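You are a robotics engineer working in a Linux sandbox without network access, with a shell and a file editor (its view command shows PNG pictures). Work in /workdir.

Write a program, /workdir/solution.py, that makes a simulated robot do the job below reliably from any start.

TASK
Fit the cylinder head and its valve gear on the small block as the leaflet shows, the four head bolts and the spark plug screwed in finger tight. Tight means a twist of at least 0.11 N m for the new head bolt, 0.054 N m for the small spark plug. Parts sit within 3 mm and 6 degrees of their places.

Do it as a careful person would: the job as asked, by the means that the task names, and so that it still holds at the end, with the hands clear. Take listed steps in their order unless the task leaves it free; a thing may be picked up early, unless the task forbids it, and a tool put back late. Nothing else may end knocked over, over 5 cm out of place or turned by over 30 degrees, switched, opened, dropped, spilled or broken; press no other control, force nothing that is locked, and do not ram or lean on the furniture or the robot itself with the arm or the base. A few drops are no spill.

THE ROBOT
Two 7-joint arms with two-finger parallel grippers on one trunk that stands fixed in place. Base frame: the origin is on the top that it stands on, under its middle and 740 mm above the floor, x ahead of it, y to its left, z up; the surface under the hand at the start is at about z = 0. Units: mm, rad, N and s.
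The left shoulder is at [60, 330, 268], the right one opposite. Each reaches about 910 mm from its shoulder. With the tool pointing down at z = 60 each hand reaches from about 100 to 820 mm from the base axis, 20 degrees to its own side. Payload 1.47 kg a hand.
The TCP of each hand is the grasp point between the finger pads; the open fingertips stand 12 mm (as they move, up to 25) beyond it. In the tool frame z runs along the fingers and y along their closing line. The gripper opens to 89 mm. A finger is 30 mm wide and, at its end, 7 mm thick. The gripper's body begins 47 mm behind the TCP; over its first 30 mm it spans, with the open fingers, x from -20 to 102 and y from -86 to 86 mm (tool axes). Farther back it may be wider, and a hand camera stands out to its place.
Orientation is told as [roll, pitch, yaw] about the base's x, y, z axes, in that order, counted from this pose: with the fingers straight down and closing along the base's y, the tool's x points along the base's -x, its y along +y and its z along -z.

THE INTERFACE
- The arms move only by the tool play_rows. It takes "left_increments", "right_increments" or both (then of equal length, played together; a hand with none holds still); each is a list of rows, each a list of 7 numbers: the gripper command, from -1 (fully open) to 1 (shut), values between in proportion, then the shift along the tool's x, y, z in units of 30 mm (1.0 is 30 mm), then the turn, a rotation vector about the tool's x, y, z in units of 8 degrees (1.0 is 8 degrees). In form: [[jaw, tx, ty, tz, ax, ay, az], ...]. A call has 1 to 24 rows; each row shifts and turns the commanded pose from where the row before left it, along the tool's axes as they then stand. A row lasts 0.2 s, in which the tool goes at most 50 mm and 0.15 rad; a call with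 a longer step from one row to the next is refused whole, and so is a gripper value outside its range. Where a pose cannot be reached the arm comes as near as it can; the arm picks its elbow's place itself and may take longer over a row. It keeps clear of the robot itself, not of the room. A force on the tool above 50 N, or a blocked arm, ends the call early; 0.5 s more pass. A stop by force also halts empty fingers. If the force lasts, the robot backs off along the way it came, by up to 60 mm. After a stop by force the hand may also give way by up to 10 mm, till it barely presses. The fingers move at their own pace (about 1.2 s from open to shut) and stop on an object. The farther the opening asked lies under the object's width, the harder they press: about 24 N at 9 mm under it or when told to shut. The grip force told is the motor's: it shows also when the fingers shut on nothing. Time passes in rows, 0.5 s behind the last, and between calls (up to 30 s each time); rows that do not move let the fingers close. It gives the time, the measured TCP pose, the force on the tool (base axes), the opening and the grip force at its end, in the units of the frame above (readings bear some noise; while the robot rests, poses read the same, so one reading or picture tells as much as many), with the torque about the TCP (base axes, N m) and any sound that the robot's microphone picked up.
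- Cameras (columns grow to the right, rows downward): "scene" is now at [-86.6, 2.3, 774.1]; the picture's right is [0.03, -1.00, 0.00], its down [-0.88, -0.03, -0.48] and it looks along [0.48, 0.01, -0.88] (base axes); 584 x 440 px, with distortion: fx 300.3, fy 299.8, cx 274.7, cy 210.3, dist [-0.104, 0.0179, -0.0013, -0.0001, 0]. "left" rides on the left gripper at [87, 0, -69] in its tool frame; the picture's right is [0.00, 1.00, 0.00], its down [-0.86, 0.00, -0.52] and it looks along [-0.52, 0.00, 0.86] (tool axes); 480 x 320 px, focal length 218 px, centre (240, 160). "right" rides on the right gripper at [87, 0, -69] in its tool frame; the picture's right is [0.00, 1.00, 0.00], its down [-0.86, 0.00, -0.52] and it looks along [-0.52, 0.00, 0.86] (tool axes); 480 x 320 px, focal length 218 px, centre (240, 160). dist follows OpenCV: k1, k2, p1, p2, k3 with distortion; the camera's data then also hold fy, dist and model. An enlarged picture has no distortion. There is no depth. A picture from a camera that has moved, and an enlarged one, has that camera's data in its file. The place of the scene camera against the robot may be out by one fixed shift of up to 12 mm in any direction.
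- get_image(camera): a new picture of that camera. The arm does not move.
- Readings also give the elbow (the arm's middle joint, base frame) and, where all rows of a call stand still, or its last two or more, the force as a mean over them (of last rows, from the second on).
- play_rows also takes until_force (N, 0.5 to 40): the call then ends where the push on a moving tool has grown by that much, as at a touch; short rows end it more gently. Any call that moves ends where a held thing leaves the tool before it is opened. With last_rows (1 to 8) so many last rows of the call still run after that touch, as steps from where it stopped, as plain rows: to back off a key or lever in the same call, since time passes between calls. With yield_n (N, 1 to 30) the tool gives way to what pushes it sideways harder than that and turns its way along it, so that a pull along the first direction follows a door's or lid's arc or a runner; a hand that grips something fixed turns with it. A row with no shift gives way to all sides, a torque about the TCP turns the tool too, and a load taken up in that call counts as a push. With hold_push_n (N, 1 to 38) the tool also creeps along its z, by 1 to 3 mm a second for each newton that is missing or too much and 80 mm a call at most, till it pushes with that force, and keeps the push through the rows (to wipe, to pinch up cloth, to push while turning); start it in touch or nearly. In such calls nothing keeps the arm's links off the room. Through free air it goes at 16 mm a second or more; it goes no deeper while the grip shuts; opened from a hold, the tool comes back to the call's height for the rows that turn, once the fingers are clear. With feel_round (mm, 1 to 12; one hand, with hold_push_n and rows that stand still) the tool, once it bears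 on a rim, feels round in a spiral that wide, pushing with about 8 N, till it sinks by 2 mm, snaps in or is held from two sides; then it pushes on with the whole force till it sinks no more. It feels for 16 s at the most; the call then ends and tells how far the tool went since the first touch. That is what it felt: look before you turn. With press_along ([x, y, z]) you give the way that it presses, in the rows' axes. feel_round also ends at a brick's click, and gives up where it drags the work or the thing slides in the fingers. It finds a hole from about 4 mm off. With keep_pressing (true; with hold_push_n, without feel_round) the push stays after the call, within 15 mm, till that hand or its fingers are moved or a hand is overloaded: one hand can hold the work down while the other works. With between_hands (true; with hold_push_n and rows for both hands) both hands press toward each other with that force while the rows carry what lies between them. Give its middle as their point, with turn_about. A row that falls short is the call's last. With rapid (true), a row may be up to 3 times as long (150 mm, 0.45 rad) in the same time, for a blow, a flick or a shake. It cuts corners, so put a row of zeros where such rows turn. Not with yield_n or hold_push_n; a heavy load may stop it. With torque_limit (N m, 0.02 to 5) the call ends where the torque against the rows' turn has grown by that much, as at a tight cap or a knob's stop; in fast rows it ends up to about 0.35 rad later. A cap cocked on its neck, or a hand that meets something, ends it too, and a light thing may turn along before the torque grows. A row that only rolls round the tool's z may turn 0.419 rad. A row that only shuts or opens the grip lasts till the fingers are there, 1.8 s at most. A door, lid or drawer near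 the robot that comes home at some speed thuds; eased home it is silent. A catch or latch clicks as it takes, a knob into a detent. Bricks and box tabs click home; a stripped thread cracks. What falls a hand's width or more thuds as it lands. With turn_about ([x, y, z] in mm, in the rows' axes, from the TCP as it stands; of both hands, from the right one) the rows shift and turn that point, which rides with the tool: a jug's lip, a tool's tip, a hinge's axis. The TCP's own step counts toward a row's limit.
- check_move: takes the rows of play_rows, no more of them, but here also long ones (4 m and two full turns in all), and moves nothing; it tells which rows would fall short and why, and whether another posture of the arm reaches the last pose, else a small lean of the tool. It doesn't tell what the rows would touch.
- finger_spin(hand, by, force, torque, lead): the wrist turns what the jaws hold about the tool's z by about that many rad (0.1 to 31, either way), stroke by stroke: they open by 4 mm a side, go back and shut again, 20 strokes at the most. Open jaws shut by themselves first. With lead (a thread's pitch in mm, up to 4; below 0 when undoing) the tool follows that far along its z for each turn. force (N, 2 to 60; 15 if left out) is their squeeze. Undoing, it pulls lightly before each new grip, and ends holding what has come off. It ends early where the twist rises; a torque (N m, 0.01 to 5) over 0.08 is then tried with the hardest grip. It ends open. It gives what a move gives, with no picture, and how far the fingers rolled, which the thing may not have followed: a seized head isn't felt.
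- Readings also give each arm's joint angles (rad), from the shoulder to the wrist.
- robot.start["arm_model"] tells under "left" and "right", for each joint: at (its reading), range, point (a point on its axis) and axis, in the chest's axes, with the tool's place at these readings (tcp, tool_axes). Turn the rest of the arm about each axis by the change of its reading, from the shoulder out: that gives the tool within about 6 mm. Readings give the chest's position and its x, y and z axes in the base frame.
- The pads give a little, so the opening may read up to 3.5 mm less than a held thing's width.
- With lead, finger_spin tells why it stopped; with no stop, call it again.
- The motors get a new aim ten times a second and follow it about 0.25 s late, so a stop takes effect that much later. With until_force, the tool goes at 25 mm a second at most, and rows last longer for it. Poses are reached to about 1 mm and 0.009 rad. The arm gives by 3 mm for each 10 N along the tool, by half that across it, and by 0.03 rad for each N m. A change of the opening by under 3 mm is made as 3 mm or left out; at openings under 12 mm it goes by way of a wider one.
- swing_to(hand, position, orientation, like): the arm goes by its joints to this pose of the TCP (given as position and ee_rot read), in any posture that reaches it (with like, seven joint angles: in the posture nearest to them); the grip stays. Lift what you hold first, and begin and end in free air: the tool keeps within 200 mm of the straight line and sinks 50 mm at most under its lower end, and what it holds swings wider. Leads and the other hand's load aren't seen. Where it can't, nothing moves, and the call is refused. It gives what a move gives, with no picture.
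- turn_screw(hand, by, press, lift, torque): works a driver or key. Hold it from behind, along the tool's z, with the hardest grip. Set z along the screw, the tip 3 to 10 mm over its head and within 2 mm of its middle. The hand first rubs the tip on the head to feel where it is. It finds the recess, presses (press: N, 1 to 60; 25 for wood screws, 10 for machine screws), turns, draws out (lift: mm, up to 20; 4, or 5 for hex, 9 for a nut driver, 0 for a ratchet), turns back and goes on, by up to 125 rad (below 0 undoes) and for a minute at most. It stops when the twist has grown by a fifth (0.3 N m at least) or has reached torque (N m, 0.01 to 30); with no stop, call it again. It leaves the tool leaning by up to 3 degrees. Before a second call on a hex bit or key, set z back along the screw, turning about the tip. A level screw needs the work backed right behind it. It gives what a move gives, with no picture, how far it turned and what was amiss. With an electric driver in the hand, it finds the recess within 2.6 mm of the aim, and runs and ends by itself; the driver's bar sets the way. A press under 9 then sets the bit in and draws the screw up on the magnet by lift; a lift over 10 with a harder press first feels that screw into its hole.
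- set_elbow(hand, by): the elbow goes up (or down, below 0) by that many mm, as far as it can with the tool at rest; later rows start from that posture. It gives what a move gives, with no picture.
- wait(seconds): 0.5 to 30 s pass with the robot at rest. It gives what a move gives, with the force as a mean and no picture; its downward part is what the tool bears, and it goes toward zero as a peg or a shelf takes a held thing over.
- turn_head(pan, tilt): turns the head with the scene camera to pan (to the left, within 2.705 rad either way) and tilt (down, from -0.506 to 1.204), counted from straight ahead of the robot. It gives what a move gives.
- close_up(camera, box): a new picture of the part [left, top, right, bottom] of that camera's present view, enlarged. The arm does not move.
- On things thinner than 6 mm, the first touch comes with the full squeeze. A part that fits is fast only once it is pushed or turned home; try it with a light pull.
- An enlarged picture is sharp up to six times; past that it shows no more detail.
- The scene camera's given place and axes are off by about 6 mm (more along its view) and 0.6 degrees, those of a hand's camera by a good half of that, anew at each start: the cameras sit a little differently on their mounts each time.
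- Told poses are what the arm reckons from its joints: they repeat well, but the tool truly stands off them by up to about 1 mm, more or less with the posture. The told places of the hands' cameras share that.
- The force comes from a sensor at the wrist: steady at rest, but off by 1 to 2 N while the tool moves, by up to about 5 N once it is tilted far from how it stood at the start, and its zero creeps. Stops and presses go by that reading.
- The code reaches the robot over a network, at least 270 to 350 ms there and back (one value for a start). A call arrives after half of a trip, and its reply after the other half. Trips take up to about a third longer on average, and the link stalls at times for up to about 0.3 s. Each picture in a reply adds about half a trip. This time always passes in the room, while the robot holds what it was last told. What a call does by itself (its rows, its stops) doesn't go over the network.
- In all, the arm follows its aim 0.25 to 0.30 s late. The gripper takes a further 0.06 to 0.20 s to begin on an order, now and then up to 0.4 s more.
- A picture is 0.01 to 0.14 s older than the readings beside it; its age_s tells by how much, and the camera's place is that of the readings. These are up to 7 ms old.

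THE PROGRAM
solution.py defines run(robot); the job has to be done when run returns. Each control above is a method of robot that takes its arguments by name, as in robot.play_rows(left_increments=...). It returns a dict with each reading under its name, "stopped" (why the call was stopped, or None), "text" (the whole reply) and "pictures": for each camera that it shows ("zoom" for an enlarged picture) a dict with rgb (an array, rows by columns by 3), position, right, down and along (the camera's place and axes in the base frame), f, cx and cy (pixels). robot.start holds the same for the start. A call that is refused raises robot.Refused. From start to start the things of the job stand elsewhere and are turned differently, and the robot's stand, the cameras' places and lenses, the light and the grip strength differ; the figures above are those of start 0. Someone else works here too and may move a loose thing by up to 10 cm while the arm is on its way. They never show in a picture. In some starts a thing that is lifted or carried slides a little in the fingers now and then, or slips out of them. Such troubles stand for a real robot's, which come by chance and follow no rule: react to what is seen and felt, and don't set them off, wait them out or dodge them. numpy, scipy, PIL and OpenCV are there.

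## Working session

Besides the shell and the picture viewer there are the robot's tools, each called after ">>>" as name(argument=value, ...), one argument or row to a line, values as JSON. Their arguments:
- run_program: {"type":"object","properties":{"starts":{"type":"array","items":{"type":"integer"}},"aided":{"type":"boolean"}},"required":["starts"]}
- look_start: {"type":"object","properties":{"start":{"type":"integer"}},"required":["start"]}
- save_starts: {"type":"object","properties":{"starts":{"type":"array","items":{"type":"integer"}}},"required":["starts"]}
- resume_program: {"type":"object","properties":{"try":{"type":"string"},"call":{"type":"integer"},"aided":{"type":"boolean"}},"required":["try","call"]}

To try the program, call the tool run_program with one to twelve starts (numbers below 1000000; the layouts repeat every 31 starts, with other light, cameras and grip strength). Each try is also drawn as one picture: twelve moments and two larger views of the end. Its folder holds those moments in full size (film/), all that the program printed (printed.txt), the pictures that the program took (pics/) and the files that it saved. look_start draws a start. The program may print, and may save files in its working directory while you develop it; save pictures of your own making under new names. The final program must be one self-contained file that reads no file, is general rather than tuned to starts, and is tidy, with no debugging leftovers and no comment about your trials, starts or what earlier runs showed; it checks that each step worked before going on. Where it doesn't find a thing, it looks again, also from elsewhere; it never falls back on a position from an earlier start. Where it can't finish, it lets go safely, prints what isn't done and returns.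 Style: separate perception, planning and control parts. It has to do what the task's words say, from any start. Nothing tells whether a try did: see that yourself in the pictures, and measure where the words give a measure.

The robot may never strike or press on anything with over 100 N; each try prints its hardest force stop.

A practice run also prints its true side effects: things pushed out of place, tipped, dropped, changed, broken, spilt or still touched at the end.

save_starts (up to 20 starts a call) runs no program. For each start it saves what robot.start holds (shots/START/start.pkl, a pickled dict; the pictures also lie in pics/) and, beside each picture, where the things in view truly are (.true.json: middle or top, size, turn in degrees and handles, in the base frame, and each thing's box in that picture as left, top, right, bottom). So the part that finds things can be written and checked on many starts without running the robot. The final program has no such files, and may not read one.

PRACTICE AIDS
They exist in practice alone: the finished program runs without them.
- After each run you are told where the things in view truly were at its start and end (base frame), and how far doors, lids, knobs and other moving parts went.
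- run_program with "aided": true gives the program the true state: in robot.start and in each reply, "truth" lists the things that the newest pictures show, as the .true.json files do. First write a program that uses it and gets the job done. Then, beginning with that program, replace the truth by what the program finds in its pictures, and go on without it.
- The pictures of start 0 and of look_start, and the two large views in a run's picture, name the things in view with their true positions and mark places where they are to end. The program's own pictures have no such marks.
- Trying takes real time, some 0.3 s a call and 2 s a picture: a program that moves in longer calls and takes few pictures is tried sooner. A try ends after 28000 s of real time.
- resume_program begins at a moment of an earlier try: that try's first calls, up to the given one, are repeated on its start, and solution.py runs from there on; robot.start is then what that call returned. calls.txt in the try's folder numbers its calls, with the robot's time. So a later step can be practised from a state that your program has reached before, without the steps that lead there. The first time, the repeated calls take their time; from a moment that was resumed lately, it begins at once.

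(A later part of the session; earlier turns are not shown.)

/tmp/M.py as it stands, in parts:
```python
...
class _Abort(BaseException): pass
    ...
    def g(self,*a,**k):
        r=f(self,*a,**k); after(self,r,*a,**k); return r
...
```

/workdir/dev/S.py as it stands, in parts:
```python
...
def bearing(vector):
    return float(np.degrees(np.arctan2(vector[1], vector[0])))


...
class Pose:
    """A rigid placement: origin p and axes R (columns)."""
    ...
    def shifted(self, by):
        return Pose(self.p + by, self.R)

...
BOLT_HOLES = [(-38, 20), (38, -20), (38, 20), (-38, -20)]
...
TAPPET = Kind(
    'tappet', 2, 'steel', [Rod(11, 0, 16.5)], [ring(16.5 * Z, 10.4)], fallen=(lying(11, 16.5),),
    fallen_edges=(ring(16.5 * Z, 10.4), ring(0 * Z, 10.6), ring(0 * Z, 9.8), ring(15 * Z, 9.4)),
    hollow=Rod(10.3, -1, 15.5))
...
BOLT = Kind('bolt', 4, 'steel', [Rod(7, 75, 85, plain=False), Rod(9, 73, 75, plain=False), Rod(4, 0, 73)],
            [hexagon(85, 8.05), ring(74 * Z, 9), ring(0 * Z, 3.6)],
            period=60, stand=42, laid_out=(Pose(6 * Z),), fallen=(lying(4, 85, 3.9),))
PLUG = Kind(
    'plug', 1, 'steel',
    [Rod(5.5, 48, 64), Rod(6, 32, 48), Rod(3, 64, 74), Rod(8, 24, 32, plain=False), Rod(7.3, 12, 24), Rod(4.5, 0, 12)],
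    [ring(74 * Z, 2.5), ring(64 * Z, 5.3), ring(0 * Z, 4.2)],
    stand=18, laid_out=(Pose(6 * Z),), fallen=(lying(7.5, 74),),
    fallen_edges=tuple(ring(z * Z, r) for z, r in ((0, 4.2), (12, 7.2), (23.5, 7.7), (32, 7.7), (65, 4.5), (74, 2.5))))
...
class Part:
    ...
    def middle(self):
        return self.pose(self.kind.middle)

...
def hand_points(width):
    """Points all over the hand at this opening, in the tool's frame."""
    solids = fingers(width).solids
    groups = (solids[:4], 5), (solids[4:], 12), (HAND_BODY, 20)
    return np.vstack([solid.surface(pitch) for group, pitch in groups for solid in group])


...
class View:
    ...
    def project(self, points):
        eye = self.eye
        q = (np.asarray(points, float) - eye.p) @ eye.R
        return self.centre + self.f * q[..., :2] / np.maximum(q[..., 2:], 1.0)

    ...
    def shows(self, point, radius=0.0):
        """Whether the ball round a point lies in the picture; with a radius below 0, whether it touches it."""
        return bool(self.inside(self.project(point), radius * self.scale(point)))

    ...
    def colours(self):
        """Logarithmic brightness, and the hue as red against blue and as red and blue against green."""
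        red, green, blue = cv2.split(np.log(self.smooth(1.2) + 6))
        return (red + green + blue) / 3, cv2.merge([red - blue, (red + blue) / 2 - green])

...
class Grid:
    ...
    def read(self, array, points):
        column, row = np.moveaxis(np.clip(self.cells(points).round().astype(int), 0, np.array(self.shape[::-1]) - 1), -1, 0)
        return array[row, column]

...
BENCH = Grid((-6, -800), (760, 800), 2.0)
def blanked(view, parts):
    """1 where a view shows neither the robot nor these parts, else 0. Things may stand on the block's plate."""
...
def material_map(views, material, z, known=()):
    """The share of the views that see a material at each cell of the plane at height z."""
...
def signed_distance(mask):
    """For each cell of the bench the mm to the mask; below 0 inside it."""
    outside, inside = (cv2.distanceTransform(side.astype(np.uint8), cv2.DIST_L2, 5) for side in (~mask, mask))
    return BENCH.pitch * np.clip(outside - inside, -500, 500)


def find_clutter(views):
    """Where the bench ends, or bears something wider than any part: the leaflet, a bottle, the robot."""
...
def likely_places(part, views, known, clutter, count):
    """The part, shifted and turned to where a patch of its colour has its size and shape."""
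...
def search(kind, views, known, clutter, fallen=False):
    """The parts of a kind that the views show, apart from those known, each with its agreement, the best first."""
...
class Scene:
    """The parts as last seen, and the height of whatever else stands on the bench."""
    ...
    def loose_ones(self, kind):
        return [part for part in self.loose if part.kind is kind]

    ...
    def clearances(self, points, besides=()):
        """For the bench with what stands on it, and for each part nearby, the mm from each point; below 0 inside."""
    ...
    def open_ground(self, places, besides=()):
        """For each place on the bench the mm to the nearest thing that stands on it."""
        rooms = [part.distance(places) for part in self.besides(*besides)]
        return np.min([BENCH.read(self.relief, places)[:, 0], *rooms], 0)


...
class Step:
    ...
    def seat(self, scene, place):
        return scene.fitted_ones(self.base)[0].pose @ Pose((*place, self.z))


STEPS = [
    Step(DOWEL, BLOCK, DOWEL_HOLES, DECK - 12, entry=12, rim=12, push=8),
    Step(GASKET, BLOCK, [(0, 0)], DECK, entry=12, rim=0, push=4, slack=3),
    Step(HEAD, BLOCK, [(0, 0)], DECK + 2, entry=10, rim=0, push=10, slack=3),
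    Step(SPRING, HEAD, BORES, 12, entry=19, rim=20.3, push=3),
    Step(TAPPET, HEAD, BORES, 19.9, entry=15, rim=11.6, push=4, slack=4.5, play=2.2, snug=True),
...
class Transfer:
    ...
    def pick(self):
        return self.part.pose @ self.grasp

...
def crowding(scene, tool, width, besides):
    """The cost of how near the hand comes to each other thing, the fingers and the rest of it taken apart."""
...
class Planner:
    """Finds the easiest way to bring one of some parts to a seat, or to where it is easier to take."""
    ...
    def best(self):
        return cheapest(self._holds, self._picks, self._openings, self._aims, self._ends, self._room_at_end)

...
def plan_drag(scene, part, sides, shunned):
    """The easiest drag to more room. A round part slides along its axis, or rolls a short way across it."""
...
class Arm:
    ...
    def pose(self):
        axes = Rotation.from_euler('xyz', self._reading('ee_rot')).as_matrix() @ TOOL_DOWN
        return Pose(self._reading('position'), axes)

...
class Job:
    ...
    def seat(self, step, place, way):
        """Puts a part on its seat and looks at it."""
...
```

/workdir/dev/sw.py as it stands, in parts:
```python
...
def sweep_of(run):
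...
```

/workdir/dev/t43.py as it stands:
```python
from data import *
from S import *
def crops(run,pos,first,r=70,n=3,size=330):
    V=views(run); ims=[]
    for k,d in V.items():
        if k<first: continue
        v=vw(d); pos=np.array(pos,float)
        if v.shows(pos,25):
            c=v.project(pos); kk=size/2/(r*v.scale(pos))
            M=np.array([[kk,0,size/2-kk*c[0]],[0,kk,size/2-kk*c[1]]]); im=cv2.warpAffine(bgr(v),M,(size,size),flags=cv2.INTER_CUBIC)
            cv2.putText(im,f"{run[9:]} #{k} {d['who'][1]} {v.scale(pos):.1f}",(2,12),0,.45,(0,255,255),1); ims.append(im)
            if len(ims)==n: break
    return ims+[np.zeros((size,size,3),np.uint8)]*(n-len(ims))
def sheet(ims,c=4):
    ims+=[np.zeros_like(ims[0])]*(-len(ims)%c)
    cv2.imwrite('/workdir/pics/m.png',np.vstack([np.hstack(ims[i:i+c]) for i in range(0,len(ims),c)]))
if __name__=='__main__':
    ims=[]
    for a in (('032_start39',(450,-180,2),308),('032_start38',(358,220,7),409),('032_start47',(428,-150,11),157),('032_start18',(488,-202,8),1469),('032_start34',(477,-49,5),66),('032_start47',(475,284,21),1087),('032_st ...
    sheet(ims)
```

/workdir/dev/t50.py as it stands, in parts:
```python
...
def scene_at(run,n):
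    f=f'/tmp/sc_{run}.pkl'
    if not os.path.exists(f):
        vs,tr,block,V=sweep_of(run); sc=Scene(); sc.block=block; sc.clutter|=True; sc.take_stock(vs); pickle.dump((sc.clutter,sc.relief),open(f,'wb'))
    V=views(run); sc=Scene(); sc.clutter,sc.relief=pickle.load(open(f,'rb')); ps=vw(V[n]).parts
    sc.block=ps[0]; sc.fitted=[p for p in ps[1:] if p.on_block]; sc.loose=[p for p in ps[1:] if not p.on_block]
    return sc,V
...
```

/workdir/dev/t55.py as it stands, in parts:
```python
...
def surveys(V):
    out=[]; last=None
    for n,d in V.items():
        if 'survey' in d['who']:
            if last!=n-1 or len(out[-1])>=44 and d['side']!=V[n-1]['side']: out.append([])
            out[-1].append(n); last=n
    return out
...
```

```bash
cd /workdir; echo 75; grep -E "bearings|SURVEY|WORK|tappet" runs/034_start75/log.txt | cut -c1-200 | head -24; echo 54; awk '/FORCED plug/{f=1} f' runs/034_start54/log.txt | grep -v check_move| cut -c1-170 | head -42; echo 78;  awk '/FORCED plug/{f=1} f' runs/034_start78/log.txt | cut -c1-170 | head -16
```

```text
75
 118   132  194 bearings [('right', array([334.8,  30.6,   0. ]), -90.1), ('left', array([334.9,  29.8,   0. ]), -90.1)] missing [('tappet', 1)]
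 350   395  379 SURVEY missing [('tappet', 1)]
 675   888  896   examined #284 tappet [ 214.6 -118.     8.2] true[ 0.4  0.  -0.2] t0
 677   888  905 way tappet right lean0 hold0 tw22 open34 g[-1. -5. 33.] crowd0 seat tilt0
 685   901  909   gripped #286 tappet [ 215.2 -118.2    8.3] w21.2 F[-0.1 -0.1 -0.1] true[-0.2  0.2 -0.3] t0
 687   903  911   lifted #287 tappet [ 214.7 -118.8   38.4] w21.2 F[-0.6 -0.4 -0.5] true[ 0.3 -0.2  0.6] t0
 689   907  914   entry #288 tappet [336.1  44.8 143. ] w21.2 F[-0.3 -0.3 -0.3] true[ 0.9 -0.8  0. ] t0
 700   922  960   placed #291 tappet off[0.  0.4 0. ] roll0.0 true[ 0.1 -0.1 -0.1] t0 ok
 774   984 1021 SURVEY missing [('tappet', 1)]
 783  1004 1056 WORK #342 [((336, 45, 110), 0), ((165, -279, 8), 0)] believed []
 918  1110 1137 SURVEY missing [('tappet', 1)]
 927  1132 1172 WORK #433 [((336, 45, 110), 0), ((165, -279, 8), 0)] believed []
1001  1203 1228 SURVEY missing [('tappet', 1)]
1010  1222 1264 WORK #484 [((336, 45, 110), 0), ((165, -279, 8), 0)] believed []
1145  1330 1354 SURVEY missing [('tappet', 1)]
1154  1352 1386 WORK #575 [((336, 45, 110), 0), ((165, -279, 8), 0)] believed []
1154  1352 1386 DEFEAT no tappet is in sight
1154  1352 1386 GIVEN UP tappet [((336, 45, 110), 0), ((165, -279, 8), 0)]
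54
 733  1110 1162 FORCED plug at [ 325. -146.  232.] tilt0
 733  1110 1162 SETBACK the plug slipped out of the fingers
 755  1144 1236 WORK #237 [] believed []
 755  1144 1236 SEEK plug [ 325. -146.  232.] False []
 755  1144 1236    truth #237 [] believed []
 890  1267 1366 SURVEY missing []
 900  1314 1457   studied #328 True [ 374.9 -194.5   16. ] tilt90
 900  1314 1457   examined #328 plug [ 374.9 -194.5   16. ]
 901  1314 1517 DRAG plug left from[ 375. -195.   16.] by[97. 53.  0.] tilt12
 904  1334 1520   confirmed #329 [ 374.9 -194.5   16. ]
 911  1347 1526   lowered left=4.6 aside[0.8 0. ]
 924  1375 1556   studied #332 False [ 470.4 -143.1   16. ] tilt90
 936  1386 1609 SEEK plug [ 470. -143.   16.] True [array([ 397., -185.,   15.])]
 936  1386 1609    truth #340 [] believed [(array([ 397., -185.,   15.]), np.float64(-0.3))]
 936  1386 1609 SETBACK the plug is not where it was
 946  1411 1628   studied #343 True [ 396.8 -184.6   15.5] tilt74
 946  1411 1628   examined #343 plug [ 396.8 -184.6   15.5]
 948  1411 1633 way plug left lean35 hold0 tw-97 open23 g[ 0. 25. 61.] crowd38 SPOT[ 159.22 -155.51   23.61]
 952  1424 1637   confirmed #344 [ 396.8 -184.6   15.5]
 957  1431 1640   gripped #345 plug [ 397.  -185.    15.4] w11.9 F[ 0.9 -0.9  0.2]
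 959  1433 1641   lifted #346 plug [ 396.9 -184.7   46. ] w11.9 F[ 0.9 -0.8  0.1]
 961  1440 1645   entry #347 plug [ 160.  -120.2   37.7] w11.9 F[ 0.7 -0.3 -0.1]
 965  1448 1649   lowered left=1.4 aside[ 0.3 -1.3]
 980  1482 1671   studied #350 True [ 161.  -123.2    8.2] tilt87
 980  1482 1671   examined #350 plug [ 161.  -123.2    8.2]
 982  1482 1675 way plug right lean0 hold0 tw27 open23 g[ 1. 18. 56.] crowd110 SPOT[129.1   19.76   9.83]
 985  1491 1678   confirmed #351 [ 161.  -123.2    8.2]
 993  1501 1682   gripped #352 plug [ 160.  -123.3    8.1] w11.9 F[-9.8 -3.7 15. ]
 995  1504 1683   lifted #353 plug [ 161.8 -125.    34.1] w11.9 F[-0.8 -0.6 -2.2]
 997  1508 1686   entry #354 plug [159.5  39.8  31. ] w11.6 F[-0.8 -0.8 -2.1]
1001  1516 1689   lowered left=0.7 aside[0.5 0.6]
1013  1533 1706   studied #357 True [159.4  41.6   7.6] tilt87
1013  1533 1706   examined #357 plug [159.4  41.6   7.6]
1015  1533 1710 way plug right lean0 hold0 tw-40 open23 g[ 1. 18. 56.] crowd141 SPOT[ 161.74 -116.89    9.83]
1018  1541 1712   confirmed #358 [159.4  41.6   7.6]
1019  1545 1713    play_rows r ['until_force'] at[174.  55.  27.] STOP=stopped in row 10 (right hand): the force on the tool changed by as much as was asked; the commande
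1020  1546 1713 SETBACK the fingers met something
1035  1580 1736   studied #361 True [159.8  41.5   7.6] tilt87
1035  1580 1736   examined #361 plug [159.8  41.5   7.6]
1037  1580 1742 way plug left lean0 hold0 tw-80 open23 g[ 1. 18. 56.] crowd141 SPOT[ 128.88 -139.9     9.83]
1040  1588 1745   confirmed #362 [159.8  41.5   7.6]
1042  1593 1746    play_rows l ['until_force'] at[175.  55.  27.] STOP=stopped in row 10 (left hand): the force on the tool changed by as much as was asked; the commanded
78
1190  2137 2537 FORCED plug at [ 285. -130.  176.] tilt12
1190  2137 2537 SETBACK the plug slipped out of the fingers
1212  2169 2567 WORK #387 [] believed []
1212  2169 2567 SEEK plug [ 285. -130.  176.] False []
1212  2169 2567    truth #387 [] believed []
1347  2304 2655 SURVEY missing [('plug', 1)]
1356  2339 2678 WORK #478 [] believed []
1430  2418 2724 SURVEY missing [('plug', 1)]
1439  2440 2741 WORK #529 [] believed []
1574  2570 2820 SURVEY missing [('plug', 1)]
1583  2603 2841 WORK #620 [] believed []
1657  2689 2890 SURVEY missing [('plug', 1)]
1666  2712 2904 WORK #671 [] believed []
1666  2712 2904 DEFEAT no plug is in sight
1666  2712 2904 GIVEN UP plug []
1668  2728 2908 END []
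```

```bash
cd /workdir; cat > dev/t60.py <<'EOF'
from t43 import *
ims=[]
ims+=crops('034_start75',(165,-279,8),1,r=70,n=2)
ims+=crops('034_start53',(147,210,21),274,r=90,n=2)
ims+=crops('034_start67',(274,244,109),108,r=70,n=2)
ims+=crops('034_start70',(334,-14,121),135,r=60,n=2)
ims+=crops('034_start63',(170,67,8),100,r=70,n=2)
sheet(ims)
EOF
cd dev; grep -n "SEEK\|WORK" ../runs/034_start{67,70,63}/log.txt | cut -c1-210 | head -20; python3 t60.py
```

```text
../runs/034_start67/log.txt:21: 160   215  280 SEEK dowel [284. 131. 127.] True [array([ 39., 212.,  12.]), array([252.,  58.,   5.])]
../runs/034_start67/log.txt:81: 386   635  644 WORK #135 [((274, 244, 109), 90), ((308, 192, 11), 0)] believed [(array([309., 193.,  11.]), np.float64(1.0)), (array([275., 245., 109.]), np.float64(0.0))]
../runs/034_start67/log.txt:82: 386   635  644 SEEK spring [236. 244. 161.] True [array([309., 193.,  11.]), array([275., 245., 109.])]
../runs/034_start70/log.txt:9: 149   201  305 SEEK dowel [201.  37.  73.] True [array([ 433., -111.,   12.]), array([211.,  49.,   5.])]
../runs/034_start70/log.txt:36: 244   360  458 SEEK dowel [304.  63. 127.] True [array([309., 112.,   5.])]
../runs/034_start70/log.txt:84: 421   644  719 WORK #157 [((188, -236, 11), 0), ((334, -14, 121), 90)] believed [(array([ 189., -236.,   11.]), np.float64(1.0)), (array([334., -15., 121.]), np.float64(0.0))]
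../runs/034_start70/log.txt:85: 421   644  719 SEEK spring [336.  -7. 164.] True [array([ 189., -236.,   11.]), array([334., -15., 121.])]
../runs/034_start70/log.txt:113: 452   762 1620 SEEK tappet [ 359. -195.    8.] True [array([  64., -204.,    8.]), array([ 316., -250.,    8.])]
../runs/034_start70/log.txt:286:1019  1730 3435 SEEK tappet [ 317. -249.    8.] True [array([  64., -204.,    8.]), array([ 322., -252.,   11.])]
../runs/034_start70/log.txt:298:1061  1884 3595 SEEK tappet [  62. -204.   38.] True [array([ 322., -252.,   11.]), array([  24., -190.,    8.])]
../runs/034_start63/log.txt:51: 313   442  414 SEEK spring [252. -62. 128.] True [array([ 283., -179.,    9.])]
../runs/034_start63/log.txt:196: 961  1667 2234 SEEK washer [375. -27. 172.] True [array([ 426., -183.,   16.]), array([ 426., -267.,   16.]), array([ 426., -309.,   16.]), array([447., -54.,   2.])]
../runs/034_start63/log.txt:205: 994  1719 2280 SEEK washer [ 405. -107.  116.] True [array([ 426., -267.,   16.]), array([ 426., -309.,   16.]), array([447., -54.,   2.]), array([ 410., -124.,    2.])]
../runs/034_start63/log.txt:256:1194  2031 2526 SEEK bolt [ 472. -249.  158.] True [array([ 491., -252.,   48.]), array([ 494., -300.,   48.]), array([ 436., -341.,    7.])]
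../runs/034_start63/log.txt:276:1396  2277 2688 WORK #474 [((355, 18, 122), 0)] believed []
```

```bash
cd /workdir/dev; cat > t60.py <<'EOF'
from t43 import *
ims=[]
ims+=crops('034_start75',(165,-279,8),1,r=70,n=2)
ims+=crops('034_start53',(147,210,21),274,r=90,n=2)
ims+=crops('034_start67',(274,244,109),133,r=70,n=2)
ims+=crops('034_start70',(334,-14,121),155,r=60,n=2)
ims+=crops('034_start63',(170,67,8),130,r=70,n=2)
ims+=crops('034_start63',(436,-341,7),375,r=90,n=2)
sheet(ims)
EOF
python3 t60.py; sed -n 49,112p ../runs/034_start63/log.txt | grep -v check_move | cut -c1-170
```

```text
 300   432  399 FORCED spring at [252. -62. 128.] tilt15
 300   432  399 SETBACK the spring slipped out of the fingers
 313   442  414 SEEK spring [252. -62. 128.] True [array([ 283., -179.,    9.])]
 313   442  414    truth #113 [((282, -179, 8), 90), ((336, -7, 105), 0)] believed [(array([ 283., -179.,    9.]), np.float64(0.0))]
 323   472  466   studied #116 True [ 283.  -178.9    8.5] tilt90 true[-1.  -0.1 -0.5] t90
 323   472  466   examined #116 spring [ 283.  -178.9    8.5] true[-1.  -0.1 -0.5] t90
 325   472  485 way spring right lean0 hold0 tw81 open29 g[-0. 17. 18.] crowd12 SPOT[173.89  50.85   8.48]
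 329   493  489   confirmed #117 [ 283.  -178.9    8.5] true[-1.  -0.1 -0.5] t90
 336   502  492   gripped #118 spring [ 283.4 -178.7    8.5] w15.7 F[ 0.  -1.1  0.3] true[-0.4  0.7 -0.5] t90
 338   504  493   lifted #119 spring [ 282.6 -178.8   38. ] w15.7 F[ 0.2 -0.9 -0.1] true[-0.6  0.8 -1. ] t90
 340   510  496   entry #120 spring [179.8  60.5  32.7] w15.7 F[ 0.3 -1.1  0. ] true[ 0.2  0.5 -0.7] t90
 343   515  498   lowered left=-0.3 aside[0.6 0.4]
 359   561  566   studied #123 True [180.8  61.9   7.4] tilt82 true[ 0.2 -0.9  0.6] t90
 359   561  566   examined #123 spring [180.8  61.9   7.4] true[ 0.2 -0.9  0.6] t90
 361   561  611 way spring left lean0 hold1 tw-147 open33 g[ 6. 17. 12.] crowd149 SPOT[ 174.21 -149.21   11.47]
 365   584  614 SETBACK the spring has moved
 377   619  669   studied #127 True [180.8  61.7   7.4] tilt82 true[ 0.2 -0.7  0.6] t90
 377   619  669   examined #127 spring [180.8  61.7   7.4] true[ 0.2 -0.7  0.6] t90
 391   659  745   studied #130 True [181.   60.9   7.4] tilt82 true[-0.   0.1  0.6] t90
 391   659  745   examined #130 spring [181.   60.9   7.4] true[-0.   0.1  0.6] t90
 393   659  802 way spring right lean0 hold1 tw72 open33 g[ 6. 17. 12.] crowd149 SPOT[ 193.73 -108.89   11.47]
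 396   677  804   confirmed #131 [181.   60.9   7.4] true[-0.   0.1  0.6] t90
 405   689  809   gripped #132 spring [182.   62.4   7.2] w22.1 F[ 1.4  0.7 10.3] true[1.  1.6 1.8] t82
 407   691  810   lifted #133 spring [178.7  58.3  32. ] w22.1 F[-0.3 -1.1 -0.2] true[1.3 1.7 2. ] t81
 409   695  814   entry #134 spring [ 200.  -100.9   33.8] w22.1 F[-0.7 -1.   0.3] true[1.  0.9 2.2] t80
 414   703  819   lowered left=-2.0 aside[-0.5 -0.6]
 426   727  873   studied #137 True [200.1 -99.9   9.8] tilt82 true[-0.1 -0.1 -1.8] t90
 426   727  873   examined #137 spring [200.1 -99.9   9.8] true[-0.1 -0.1 -1.8] t90
 428   727  919 way spring right lean0 hold1 tw85 open33 g[ 6. 17. 12.] crowd25 SPOT[169.19  61.18  11.47]
 431   744  922   confirmed #138 [200.1 -99.9   9.8] true[-0.1 -0.1 -1.8] t90
 439   754  926   gripped #139 spring [ 200.1 -100.     9.9] w22.1 F[-0.5 -1.   0.3] true[ 0.9  1.  -0.9] t81
 441   756  928   lifted #140 spring [ 200.8 -100.    39.8] w22.1 F[-0.9 -0.9 -0.3] true[ 1.2  1.  -0.8] t81
 443   761  932   entry #141 spring [180.2  60.4  33.3] w22.1 F[-0.7 -0.7 -0.3] true[ 0.8 -0.4 -0.3] t81
 445   766  936   lowered left=-0.2 aside[0.3 0.6]
 457   794  990   studied #144 True [181.4  60.9   9.8] tilt82 true[ 0.6 -0.9 -1.8] t90
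 457   794  990   examined #144 spring [181.4  60.9   9.8] true[ 0.6 -0.9 -1.8] t90
 459   794 1053 way spring right lean0 hold1 tw7 open33 g[ 6. 17. 12.] crowd25 SPOT[189.32 -97.95  11.47]
 462   815 1055   confirmed #145 [181.4  60.9   9.8] true[ 0.6 -0.9 -1.8] t90
 466   821 1057   gripped #146 spring [181.3  61.    9.9] w22.1 F[-0.6 -0.7  0.7] true[ 0.7 -1.  -0.9] t82
 468   823 1059   lifted #147 spring [181.1  61.1  39.5] w22.1 F[-0.6 -1.1 -0.5] true[ 0.9 -0.1 -0.5] t82
 470   827 1064   entry #148 spring [ 199.5 -100.1   34. ] w22.1 F[-0.6 -1.3 -0.3] true[ 1.5 -0.9 -1. ] t82
 473   833 1068   lowered left=0.2 aside[0.3 0.2]
 485   859 1113   studied #151 True [ 201.  -100.8    9.8] tilt82 true[-0.  -0.2 -1.8] t90
 485   859 1113   examined #151 spring [ 201.  -100.8    9.8] true[-0.  -0.2 -1.8] t90
 487   859 1159 way spring right lean0 hold1 tw20 open33 g[ 6. 17. 12.] crowd25 SPOT[169.37  62.32  11.47]
 490   876 1161   confirmed #152 [ 201.  -100.8    9.8] true[-0.  -0.2 -1.8] t90
 494   881 1163   gripped #153 spring [ 201.2 -100.8    9.8] w22.1 F[-0.3 -1.2  1.1] true[ 0.8 -0.2 -0.8] t84
 496   883 1165   lifted #154 spring [ 200.2 -101.3   38.9] w22.1 F[-0.5 -0.7 -0.7] true[ 1.8  0.3 -0.9] t83
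 498   888 1168   entry #155 spring [179.9  60.9  34.5] w22.1 F[-0.7 -0.5 -0.1] true[ 1.1 -0.9 -1.5] t83
 500   892 1171   lowered left=-0.1 aside[ 0.4 -0.3]
 512   908 1183   studied #158 True [180.9  60.6   9.8] tilt82 true[ 0.1 -0.6 -1.8] t90
 512   908 1183   examined #158 spring [180.9  60.6   9.8] true[ 0.1 -0.6 -1.8] t90
 513   908 1185 DRAG spring right from[181.  61.  10.] by[-10.   3.   0.] tilt0
 516   914 1186   confirmed #159 [180.9  60.6   9.8] true[ 0.1 -0.6 -1.8] t90
 521   924 1190   lowered left=2.6 aside[0.4 0.6]
 533   939 1203   studied #162 True [176.9  62.8   9.8] tilt82 true[ 0.1 -0.8 -1.8] t90
 533   939 1203   examined #162 spring [176.9  62.8   9.8] true[ 0.1 -0.8 -1.8] t90
 534   939 1205 DRAG spring right from[177.  63.  10.] by[-10.   3.   0.] tilt0
 537   945 1207   confirmed #163 [176.9  62.8   9.8] true[ 0.1 -0.8 -1.8] t90
 540   953 1210   lowered left=2.8 aside[-0.4  0.1]
 552   968 1224   studied #166 True [173.1  65.1   9.8] tilt82 true[-0.1 -1.1 -1.8] t90
 552   968 1224   examined #166 spring [173.1  65.1   9.8] true[-0.1 -1.1 -1.8] t90
 553   968 1225 DRAG spring right from[173.  65.  10.] by[-10.   3.   0.] tilt0
 556   973 1227   confirmed #167 [173.1  65.1   9.8] true[-0.1 -1.1 -1.8] t90
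```

View /workdir/pics/m.png

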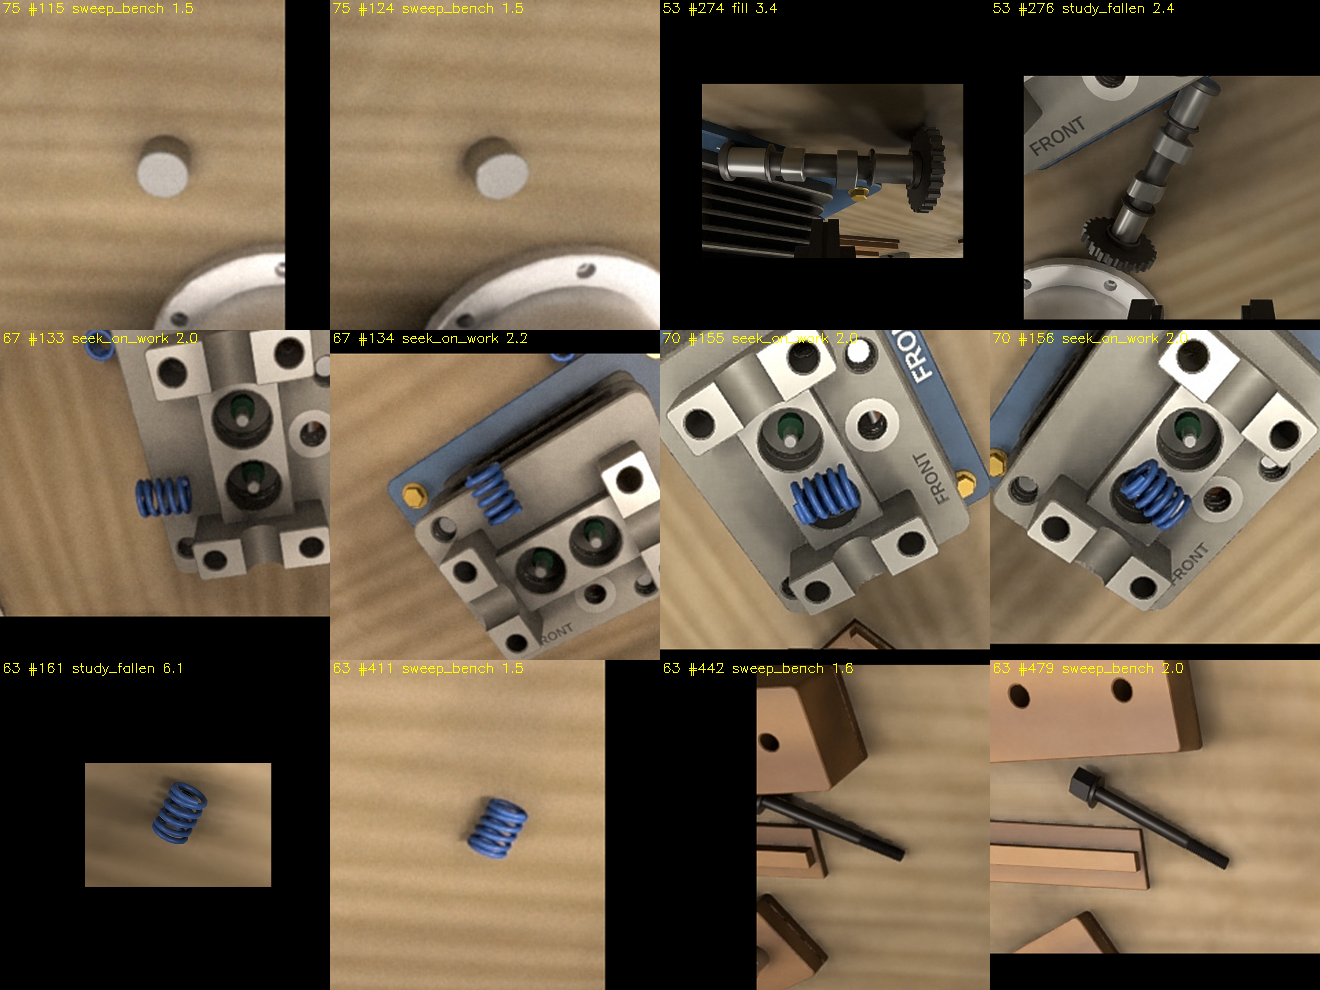

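```bash
cd /workdir; echo 59; awk '/FORCED washer/{f=1} f' runs/034_start59/log.txt | grep -E "way |SETBACK|SEEK|studied|DRAG|placed|STOP=stopped" | sed 's/STOP=.*//' | cut -c1-150 | head -48; echo 72; grep -B6 -A4 "passed its limit" runs/034_start72/log.txt | cut -c1-330; echo 73; awk '/FORCED bolt/{f=1} f' runs/034_start73/log.txt | grep -E "way |SETBACK|SEEK|studied|DRAG|lowered" | cut -c1-150 | head -26; echo 63; awk '/FORCED bolt/{f=1} f' runs/034_start63/log.txt | grep -E "way |SETBACK|SEEK|studied|DRAG|SURVEY" | cut -c1-150 | head -12
```

```text
59
 597   948 1310 SETBACK the washer slipped out of the fingers
 610   957 1332 SEEK washer [ 414. -122.  116.] True [array([ 439., -169.,   16.]), array([ 437., -253.,   16.]), array([ 436., -295.,   16.]), array(
 616   974 1356 way washer left lean0 hold2 tw-114 open30 g[ 0.  0. 24.] crowd9 seat tilt0
 640  1007 1392   placed #226 washer off[ 1.6 -0.   0. ] roll0.0 true[-0.1  0.5 -0.5] t0 ok
 646  1016 1414 way washer left lean0 hold2 tw-124 open30 g[ 0.  5. 24.] crowd6 seat tilt0
 670  1053 1450   placed #233 washer off[1. 1. 0.] roll0.0 true[-0.2  0.6 -0.5] t0 ok
 679  1073 1467 way washer right lean0 hold2 tw143 open30 g[ 0.  0. 24.] crowd8 seat tilt0
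 690  1090 1478    play_rows r [] at[ 432. -242.  140.] 
 690  1090 1478 SETBACK the washer slipped out of the fingers
 838  1218 1621 SEEK washer [ 431. -242.  117.] True [array([ 426., -157.,    7.]), array([ 435., -268.,   16.])]
 847  1243 1635 way washer right lean0 hold0 tw-10 open30 g[-5.  0. 24.] crowd16 seat tilt0
 872  1276 1663   placed #340 washer off[-0.   1.1  0. ] roll0.0 true[-0.5  0.4 -0.5] t0 ok
 882  1290 1671   studied #343 True [ 425.6 -159.     7.4] tilt10 true[0.4 1.  0.6] t180
 883  1290 1838 DRAG washer right from[ 426. -159.    7.] by[54. 96.  0.] tilt12
 904  1366 1865   studied #347 True [475.4 -71.2   5.5] tilt37 true[-0.4  0.2  0.5] t149
 906  1366 1929 way washer right lean-12 hold0 tw59 open25 g[ 0. -9. 22.] crowd259 SPOT[180.  20.   0.]
 913  1407 1933    play_rows r ['until_force'] at[479. -66.  30.] 
 914  1408 1934 SETBACK the fingers met something
 928  1464 2006   studied #351 True [473.6 -70.1   4.6] tilt25 true[-0.6  0.1  0.4] t155
 930  1464 2008 way washer left lean0 hold0 tw-73 open30 g[-0. -0. 26.] crowd20 seat tilt25
 941  1482 2016    play_rows l [] at[473. -60.  50.] 
 943  1484 2016 SETBACK the washer slipped out of the fingers
 956  1494 2040 SEEK washer [470. -66.  54.] True [array([473., -66.,   2.])]
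 966  1520 2050   studied #365 True [473.7 -66.1   1.5] tilt0
 968  1520 2052 way washer left lean0 hold0 tw-91 open30 g[ 0.  0. 24.] crowd54 seat tilt0
 972  1531 2055    play_rows l ['until_force'] at[474. -67.  31.] 
 973  1532 2055 SETBACK the fingers met something
 986  1564 2067   studied #369 True [473.6 -65.9   1.5] tilt0
 988  1564 2069 way washer left lean0 hold0 tw134 open30 g[ 0.  0. 24.] crowd57 seat tilt0
 996  1586 2075    play_rows l ['until_force'] at[474. -66.  31.] 
 997  1588 2075 SETBACK the fingers met something
1013  1634 2093   studied #373 True [473.2 -65.9   1.5] tilt0
1015  1634 2096 way washer right lean0 hold0 tw-138 open30 g[ 0.  0. 24.] crowd60 seat tilt0
1019  1643 2099    play_rows r ['until_force'] at[474. -66.  30.] 
1020  1645 2100 SETBACK the fingers met something
1031  1664 2111   studied #377 True [473.3 -65.9   1.5] tilt0
1033  1664 2115 way washer right lean0 hold0 tw-94 open30 g[-5.  9. 24.] crowd71 seat tilt0
1039  1679 2120    play_rows r ['until_force'] at[469. -58.  31.] 
1040  1680 2120 SETBACK the fingers met something
1054  1710 2135   studied #381 True [473.7 -66.4   1.5] tilt0
1056  1710 2139 way washer left lean0 hold0 tw-32 open30 g[-3. 10. 24.] crowd67 seat tilt0
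1060  1719 2141    play_rows l ['until_force'] at[472. -57.  31.] 
1061  1720 2142 SETBACK the fingers met something
1075  1746 2156   studied #385 True [473.4 -66.    1.5] tilt0
1077  1746 2159 way washer right lean0 hold0 tw28 open30 g[-2. -4. 24.] crowd60 seat tilt0
1084  1760 2163    play_rows r ['until_force'] at[470. -71.  31.] 
1085  1761 2163 SETBACK the fingers met something
1095  1776 2173   studied #389 True [473.4 -65.9   1.5] tilt0
72
 883  1438 1853   examined #306 bolt [ 493.7 -501.4   48.5] true?
 885  1438 1854 way bolt right lean0 hold0 tw11 open26 g[  0.   0. 102.] crowd0 seat tilt0
 888  1441 1855   confirmed #307 [ 493.7 -501.4   48.5] true?
 891  1446 1858   gripped #308 bolt [ 493.7 -501.3   48.5] w13.9 F[-0.1 -0.1  0.3] true?
 893  1449 1859   lifted #309 bolt [ 493.5 -501.1  114. ] w13.9 F[ 0.1 -0.4 -0.3] true?
 895  1454 1862   entry #310 bolt [ 354.9 -180.7  205.8] w13.9 F[ 0.3 -0.6 -0.5] true?
 899  1468 1875    play_rows r ['hold_push_n'] at[ 354. -182.  181.] STOP=stopped in row 4 (right hand): the force on the tool passed its limit at 50 N (the readings are from after the stop); the commanded pose is now the measured one | 
 899  1468 1875   lowered left=-0.5 aside[ 0.1 -1.7]
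 905  1473 1881   placed #312 bolt off[ 1.4 -0.1  0. ] roll0.0 true? ok
 909  1479 1883   examined #313 bolt [ 494.9 -453.7   48.5] true?
 911  1479 1884 way bolt right lean0 hold0 tw-12 open26 g[  0.   0. 102.] crowd0 seat tilt0
73
 767  1205 1335 SETBACK the bolt slipped out of the fingers
 789  1237 1421 SEEK bolt [ 338. -169.  217.] False [array([ 494., -330.,   48.]), array([ 493., -379.,   48.])]
 795  1251 1426 way bolt right lean0 hold0 tw-19 open26 g[  0.   0. 102.] crowd0 seat tilt0
 814  1288 1459   lowered left=-0.6 aside[-0.5 -0.6]
 826  1299 1470 way bolt right lean0 hold0 tw22 open26 g[  0.   0. 102.] crowd0 seat tilt0
 842  1332 1493   lowered left=-1.1 aside[ 0.5 -1.8]
1077  1615 1809   studied #414 True [ 318.1 -197.1   20.9] tilt82 true?
1078  1615 1850 DRAG bolt right from[ 318. -197.   21.] by[139.  20.   0.] tilt0
1086  1645 1858   lowered left=37.5 aside[1.7 1.1]
1087  1647 1859 SETBACK the fingers did not find the top of the bolt
1100  1689 1916   studied #418 True [ 317.5 -197.8   20.9] tilt82 true?
1101  1689 1947 DRAG bolt left from[ 318. -198.   21.] by[139.  20.   0.] tilt0
1109  1721 1954   lowered left=38.2 aside[0.2 1.7]
1110  1722 1955 SETBACK the fingers did not find the top of the bolt
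1120  1747 1985   studied #422 True [ 317.5 -198.1   20.9] tilt82 true?
1121  1747 2018 DRAG bolt left from[ 317. -198.   21.] by[  6. -41.   0.] tilt12
1127  1776 2044   lowered left=7.2 aside[ 0.3 -0. ]
1143  1816 2073   studied #426 False [ 322.1 -232.8   20.9] tilt82 true?
1155  1827 2111 SEEK bolt [ 322. -233.   21.] True [array([ 317., -197.,   18.])]
1155  1827 2111 SETBACK the bolt is not where it was
1165  1873 2163   studied #437 True [ 317.5 -196.6   18.5] tilt80 true?
1180  1963 2292   studied #440 True [ 317.5 -197.5   18.5] tilt80 true?
1194  2024 2353   studied #443 True [ 317.4 -196.6   18.5] tilt80 true?
1209  2109 2454   studied #446 True [ 317.1 -197.4   18.5] tilt80 true?
1210  2109 2480 DRAG bolt left from[ 317. -197.   18.] by[-109.  -16.    0.] tilt0
1218  2147 2487   lowered left=40.5 aside[ 2.1 -0.9]
63
1181  2022 2509 SETBACK the bolt slipped out of the fingers
1194  2031 2526 SEEK bolt [ 472. -249.  158.] True [array([ 491., -252.,   48.]), array([ 494., -300.,   48.]), array([ 436., -341.,    7.])]
1200  2047 2531 way bolt right lean0 hold0 tw16 open26 g[  0.   0. 102.] crowd0 seat tilt0
1228  2090 2558 way bolt right lean0 hold0 tw-28 open26 g[  0.   0. 102.] crowd0 seat tilt0
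1252  2134 2590 SETBACK no way to take the bolt
1387  2240 2672 SURVEY missing [('bolt', 1)]
1470  2348 2738 SURVEY missing []
1482  2386 2751   studied #525 True [ 435.9 -339.9    6.9] tilt86 true?
1483  2386 2753 DRAG bolt right from[ 436. -340.    7.] by[-40. -69.   0.] tilt0
1505  2425 2768   studied #529 True [ 406.7 -404.7    6.8] tilt85 true?
1506  2425 2770 DRAG bolt right from[ 407. -405.    7.] by[-5. -9.  0.] tilt0
1524  2456 2783   studied #533 True [ 403.9 -413.5    6.8] tilt85 true?
```

```bash
cd /workdir/dev; cat sw.py; cat > t61.py <<'EOF'
from t50 import *
vs,tr,block,V=sweep_of('034_start75'); sc=Scene(); sc.block=block; sc.clutter=find_clutter(vs)
p=np.array([[165,-279,0.]]); print(BENCH.read(signed_distance(sc.clutter),p), [(BENCH.read(material_map(vs,m,z),p)) for m,z in (('steel',16.5),('ground',0),('any',0))])
print([(round(s,2),q.middle) for s,q in search(TAPPET,vs,[block],sc.clutter)[:5]])
for v in vs:
    if v.shows(p[0],10): l,h=v.colours(); c=v.project(p[0]+16*Z).astype(int); print(c,l[c[1],c[0]],h[c[1],c[0]]-v.camera.wood,blanked(v,[])[c[1],c[0]])
EOF
python3 t61.py
```

```text
from data import *
from S import *
def sweep_of(run):
    V=views(run); cams={}
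    for d in V.values():
        if 'calibrate' not in d['who'] and 'sweep_bench' not in d['who'] and d['side'] not in cams: cams[d['side']]=Camera(Pose(**d['mount']),d['wood'])
    for d in V.values():
        if d['wood'] is not None and d['side'] not in cams: cams[d['side']]=Camera(Pose(),d['wood'])
    out=[]; truth={}
    for d in V.values():
        if 'get_bearings' in d['who']:
            for t in d['truth']: truth[t['name'],tuple(t['centre'])]=t
            if 'sweep_bench' in d['who']: v=vw(d); v.camera=cams[d['side']]; out.append(v)
        else: block=mkpart(d['parts'][0]); break
    return out,list(truth.values()),block,V
[4.39] [array([1.], dtype=float32), array([0.5], dtype=float32), array([1.], dtype=float32)]
[(0.83, array([ 214.51, -117.64,    8.25])), (0.35, array([210.98, 453.75,   8.25])), (0.35, array([234.82, 473.59,   8.25])), (0.31, array([223.26, 197.04,   8.25])), (0.29, array([142.71, 435.8 ,   8.25]))]
[136  43] 5.3056273 [-0.33  0.05] 1
[193 291] 5.161191 [-0.3   0.06] 1
[182 296] 5.1586146 [-0.31  0.05] 1
[223  48] 5.393172 [-0.34  0.05] 1
```

```bash
cd /workdir/dev; awk '/FORCED bolt/{f=1} f' ../runs/034_start63/log.txt | grep -E "way |SETBACK|SEEK|studied|DRAG|SURVEY" | cut -c1-150 | tail -n +13 | head -12; cat > t60.py <<'EOF'
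from t43 import *
ims=[]
ims+=crops('034_start73',(318,-197,20),412,r=80,n=4)
ims+=crops('034_start59',(473,-66,2),363,r=50,n=2)
ims+=crops('034_start54',(375,-194,16),326,r=80,n=2)
ims+=crops('034_start78',(300,-140,20),377,r=150,n=4)
sheet(ims)
EOF
python3 t60.py
```

```text
1525  2456 2785 DRAG bolt right from[ 404. -414.    7.] by[-5. -9.  0.] tilt0
1544  2488 2798   studied #537 True [ 400.7 -421.9    6.8] tilt85 true?
1545  2488 2800 DRAG bolt right from[ 401. -422.    7.] by[-5. -9.  0.] tilt0
1566  2522 2815   studied #541 True [ 397.1 -429.9    6.8] tilt85 true?
1567  2522 2817 DRAG bolt right from[ 397. -430.    7.] by[-5. -8.  0.] tilt0
1585  2552 2831   studied #545 True [ 393.  -439.     6.8] tilt85 true?
1586  2552 2833 DRAG bolt right from[ 393. -439.    7.] by[-5. -8.  0.] tilt0
1605  2584 2846   studied #549 True [ 388.9 -447.7    6.8] tilt85 true?
1606  2584 2847 DRAG bolt right from[ 389. -448.    7.] by[-5. -8.  0.] tilt0
1624  2614 2860   studied #553 True [ 386.4 -455.     6.8] tilt85 true?
1625  2614 2863 DRAG bolt right from[ 386. -455.    7.] by[-5. -8.  0.] tilt0
1645  2646 2877   studied #557 True [ 383.3 -463.3    6.8] tilt85 true?
```

View /workdir/pics/m.png

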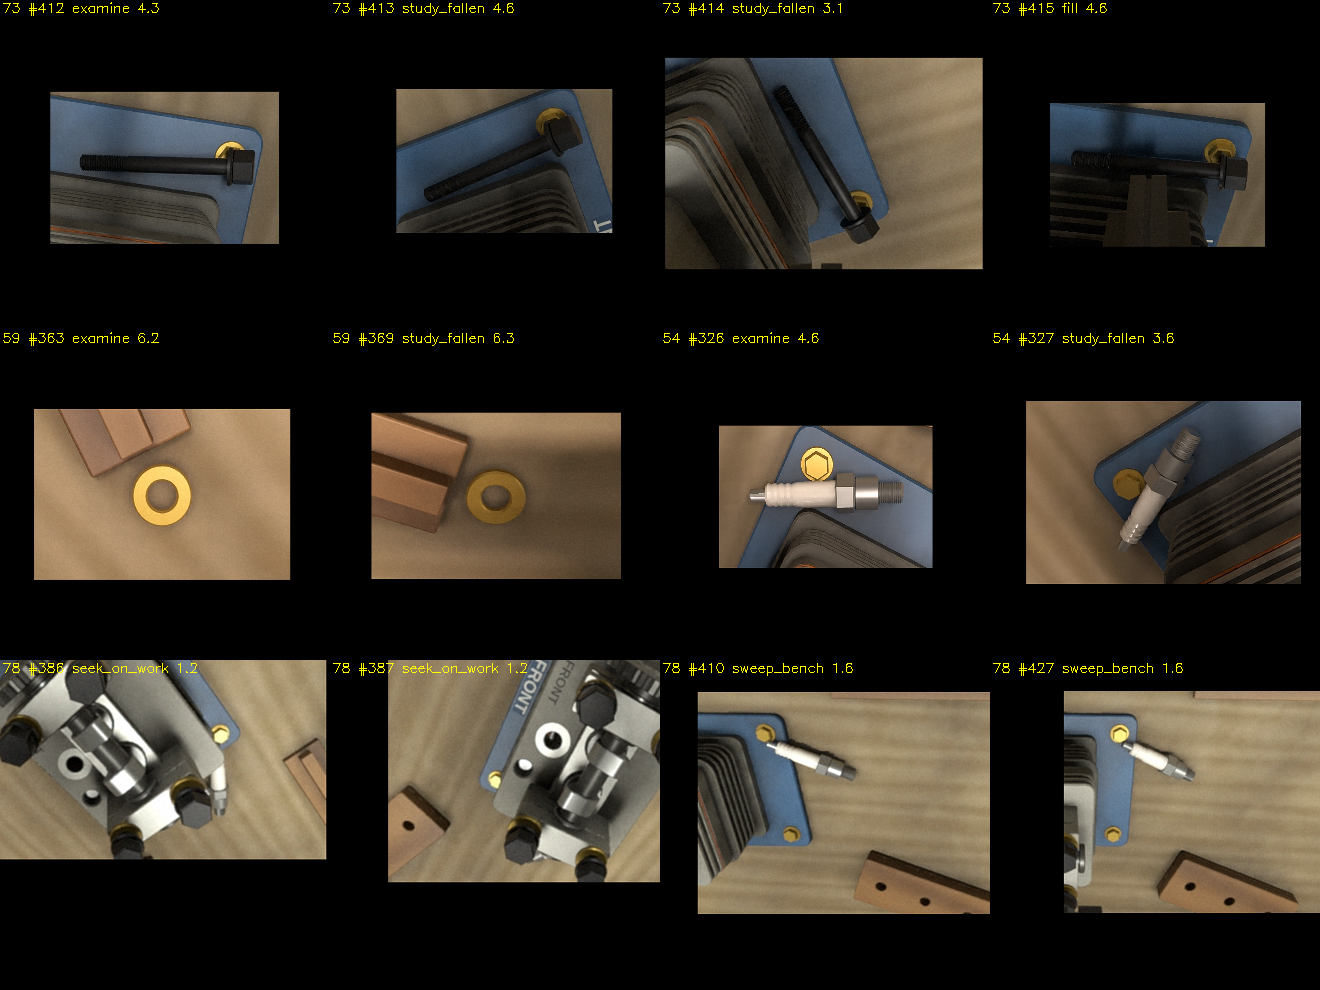

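```bash
cd /workdir/dev; grep -H "passed its limit" ../runs/03[0-3]*/log.txt | cut -c1-130; cat > t62.py <<'EOF'
from t55 import *
if sys.argv[1]=='0':
    sc,V=scene_at('034_start73',415); b=[p for p in sc.loose_ones(BOLT) if p.on_side][0]; print(b.middle,b.pose.R)
    t=time.time(); w=plan_drag(sc,b,{'left':8,'right':0},[]); print(time.time()-t,w.side,w.by,w.pick.p,w.pick.R,[crowding(sc,w.pick.shifted(s*w.by),0,[b]) for s in (0,.3,.6,1)])
    print([r.min() for r in sc.clearances(w.pick(hand_points(0)),[b])])
    sc,V=scene_at('034_start63',537); b=[p for p in sc.loose_ones(BOLT) if p.on_side][0]; print(b.middle,b.pose.R, sc.open_ground(b.corners,[b]).min())
    t=time.time(); c,w=Planner(sc,STEPS[8],STEPS[8].seat(sc,BOLT_HOLES[3]),[b],{'left':8,'right':0},[],0).best(); print(time.time()-t,c,w and (w.lean,w.spot and w.spot.p,crowding(sc,w.pick,w.opening,[b])))
else:
    sc,V=scene_at('034_start78',388); sc.lost=[Part(PLUG,Pose())]
    for ns in surveys(V)[:2]:
        vs=[vw(V[k]) for k in ns]; print(ns[0],len(ns))
        print([(g.middle.round(),round(bearing(g.pose.R[:,2]))) for g in likely_places(Part(PLUG,PLUG.fallen[0]),vs,sc.parts,sc.clutter,6)])
        r=search(PLUG,vs,sc.parts,sc.clutter,True); print([(round(s,2),p.middle,p.pose.R[:,2]) for s,p in r[:3]])
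EOF
(python3 t62.py 0 > /tmp/o0 2>&1 &) ; python3 t62.py 1; sleep 20; cat /tmp/o0
```

```text
../runs/032_start36/log.txt:1188  2857 5333    play_rows l ['hold_push_n'] at[215. 192. 182.] STOP=stopped in row 3 (left hand): t
../runs/033_start22/log.txt: 703  1468 1483    swing_to r ['position', 'orientation', 'like'] at[189. 112. 120.] STOP=stopped (rig
388 44
[(array([ 360., -136.,    8.]), 70), (array([274.,  -4.,   8.]), 100), (array([382., -28.,   8.]), -90), (array([272.,  46.,   8.]), 80), (array([274., -86.,   8.]), -100), (array([380.,   0.,   8.]), -80)]
[(0.26, array([276.08,  -6.36,  16.  ]), array([ 0.02, -1.  ,  0.  ])), (0.11, array([ -1.32, -54.08,  43.  ]), array([0., 0., 1.])), (0.04, array([  -5.92, -397.41,   43.  ]), array([0., 0., 1.]))]
432 44
[(array([ 360., -138.,    8.]), 60), (array([278., -12.,   8.]), -80), (array([386., -16.,   8.]), -90), (array([278., -40.,   8.]), 90), (array([280., -82.,   8.]), -100), (array([328.,  42.,   8.]), 0)]
[(0.34, array([278.02, -33.79,  16.  ]), array([-0.05,  1.  ,  0.  ])), (0.23, array([ 1.23, 55.14, 43.  ]), array([0., 0., 1.])), (0.12, array([394.56, -16.33,  16.  ]), array([-0.04,  1.  ,  0.  ]))]
[ 318.09 -197.13   20.89] [[ 0.07  0.18 -0.98]
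 [-0.9  -0.41 -0.14]
 [-0.43  0.89  0.13]]
9.547223091125488 right [138.55  20.12   0.  ] [ 319.67 -208.02   49.13] [[ 0.14 -0.99  0.  ]
 [-0.99 -0.14  0.  ]
 [ 0.    0.   -1.  ]] [np.float64(949.9174065171609), np.float64(860.199771865027), np.float64(454.1687042899523), np.float64(0.0)]
[np.float64(25.89297506176311), np.float64(3.9859987978458378), np.float64(4.949472189901356), np.float64(0.06342415640909849), np.float64(16.409093034821566), np.float64(12.821084261886318), np.float64(-1.9219392779436566), np.float64(-1.128107489054372), np.float64(-0.8718925109456279), np.float64(2.9125577643922185), np.float64(30.0), np.float64(1.20582460296799), np.float64(3.858986551544268)]
[ 400.   -421.84    6.84] [[-0.78  0.35  0.52]
 [ 0.43 -0.3   0.85]
 [ 0.45  0.89  0.08]] 48.331790924072266
0.934027910232544 1369.8593292961655 (0, array([137.89, 103.86,   3.98]), np.float64(269.35021544740704))
```

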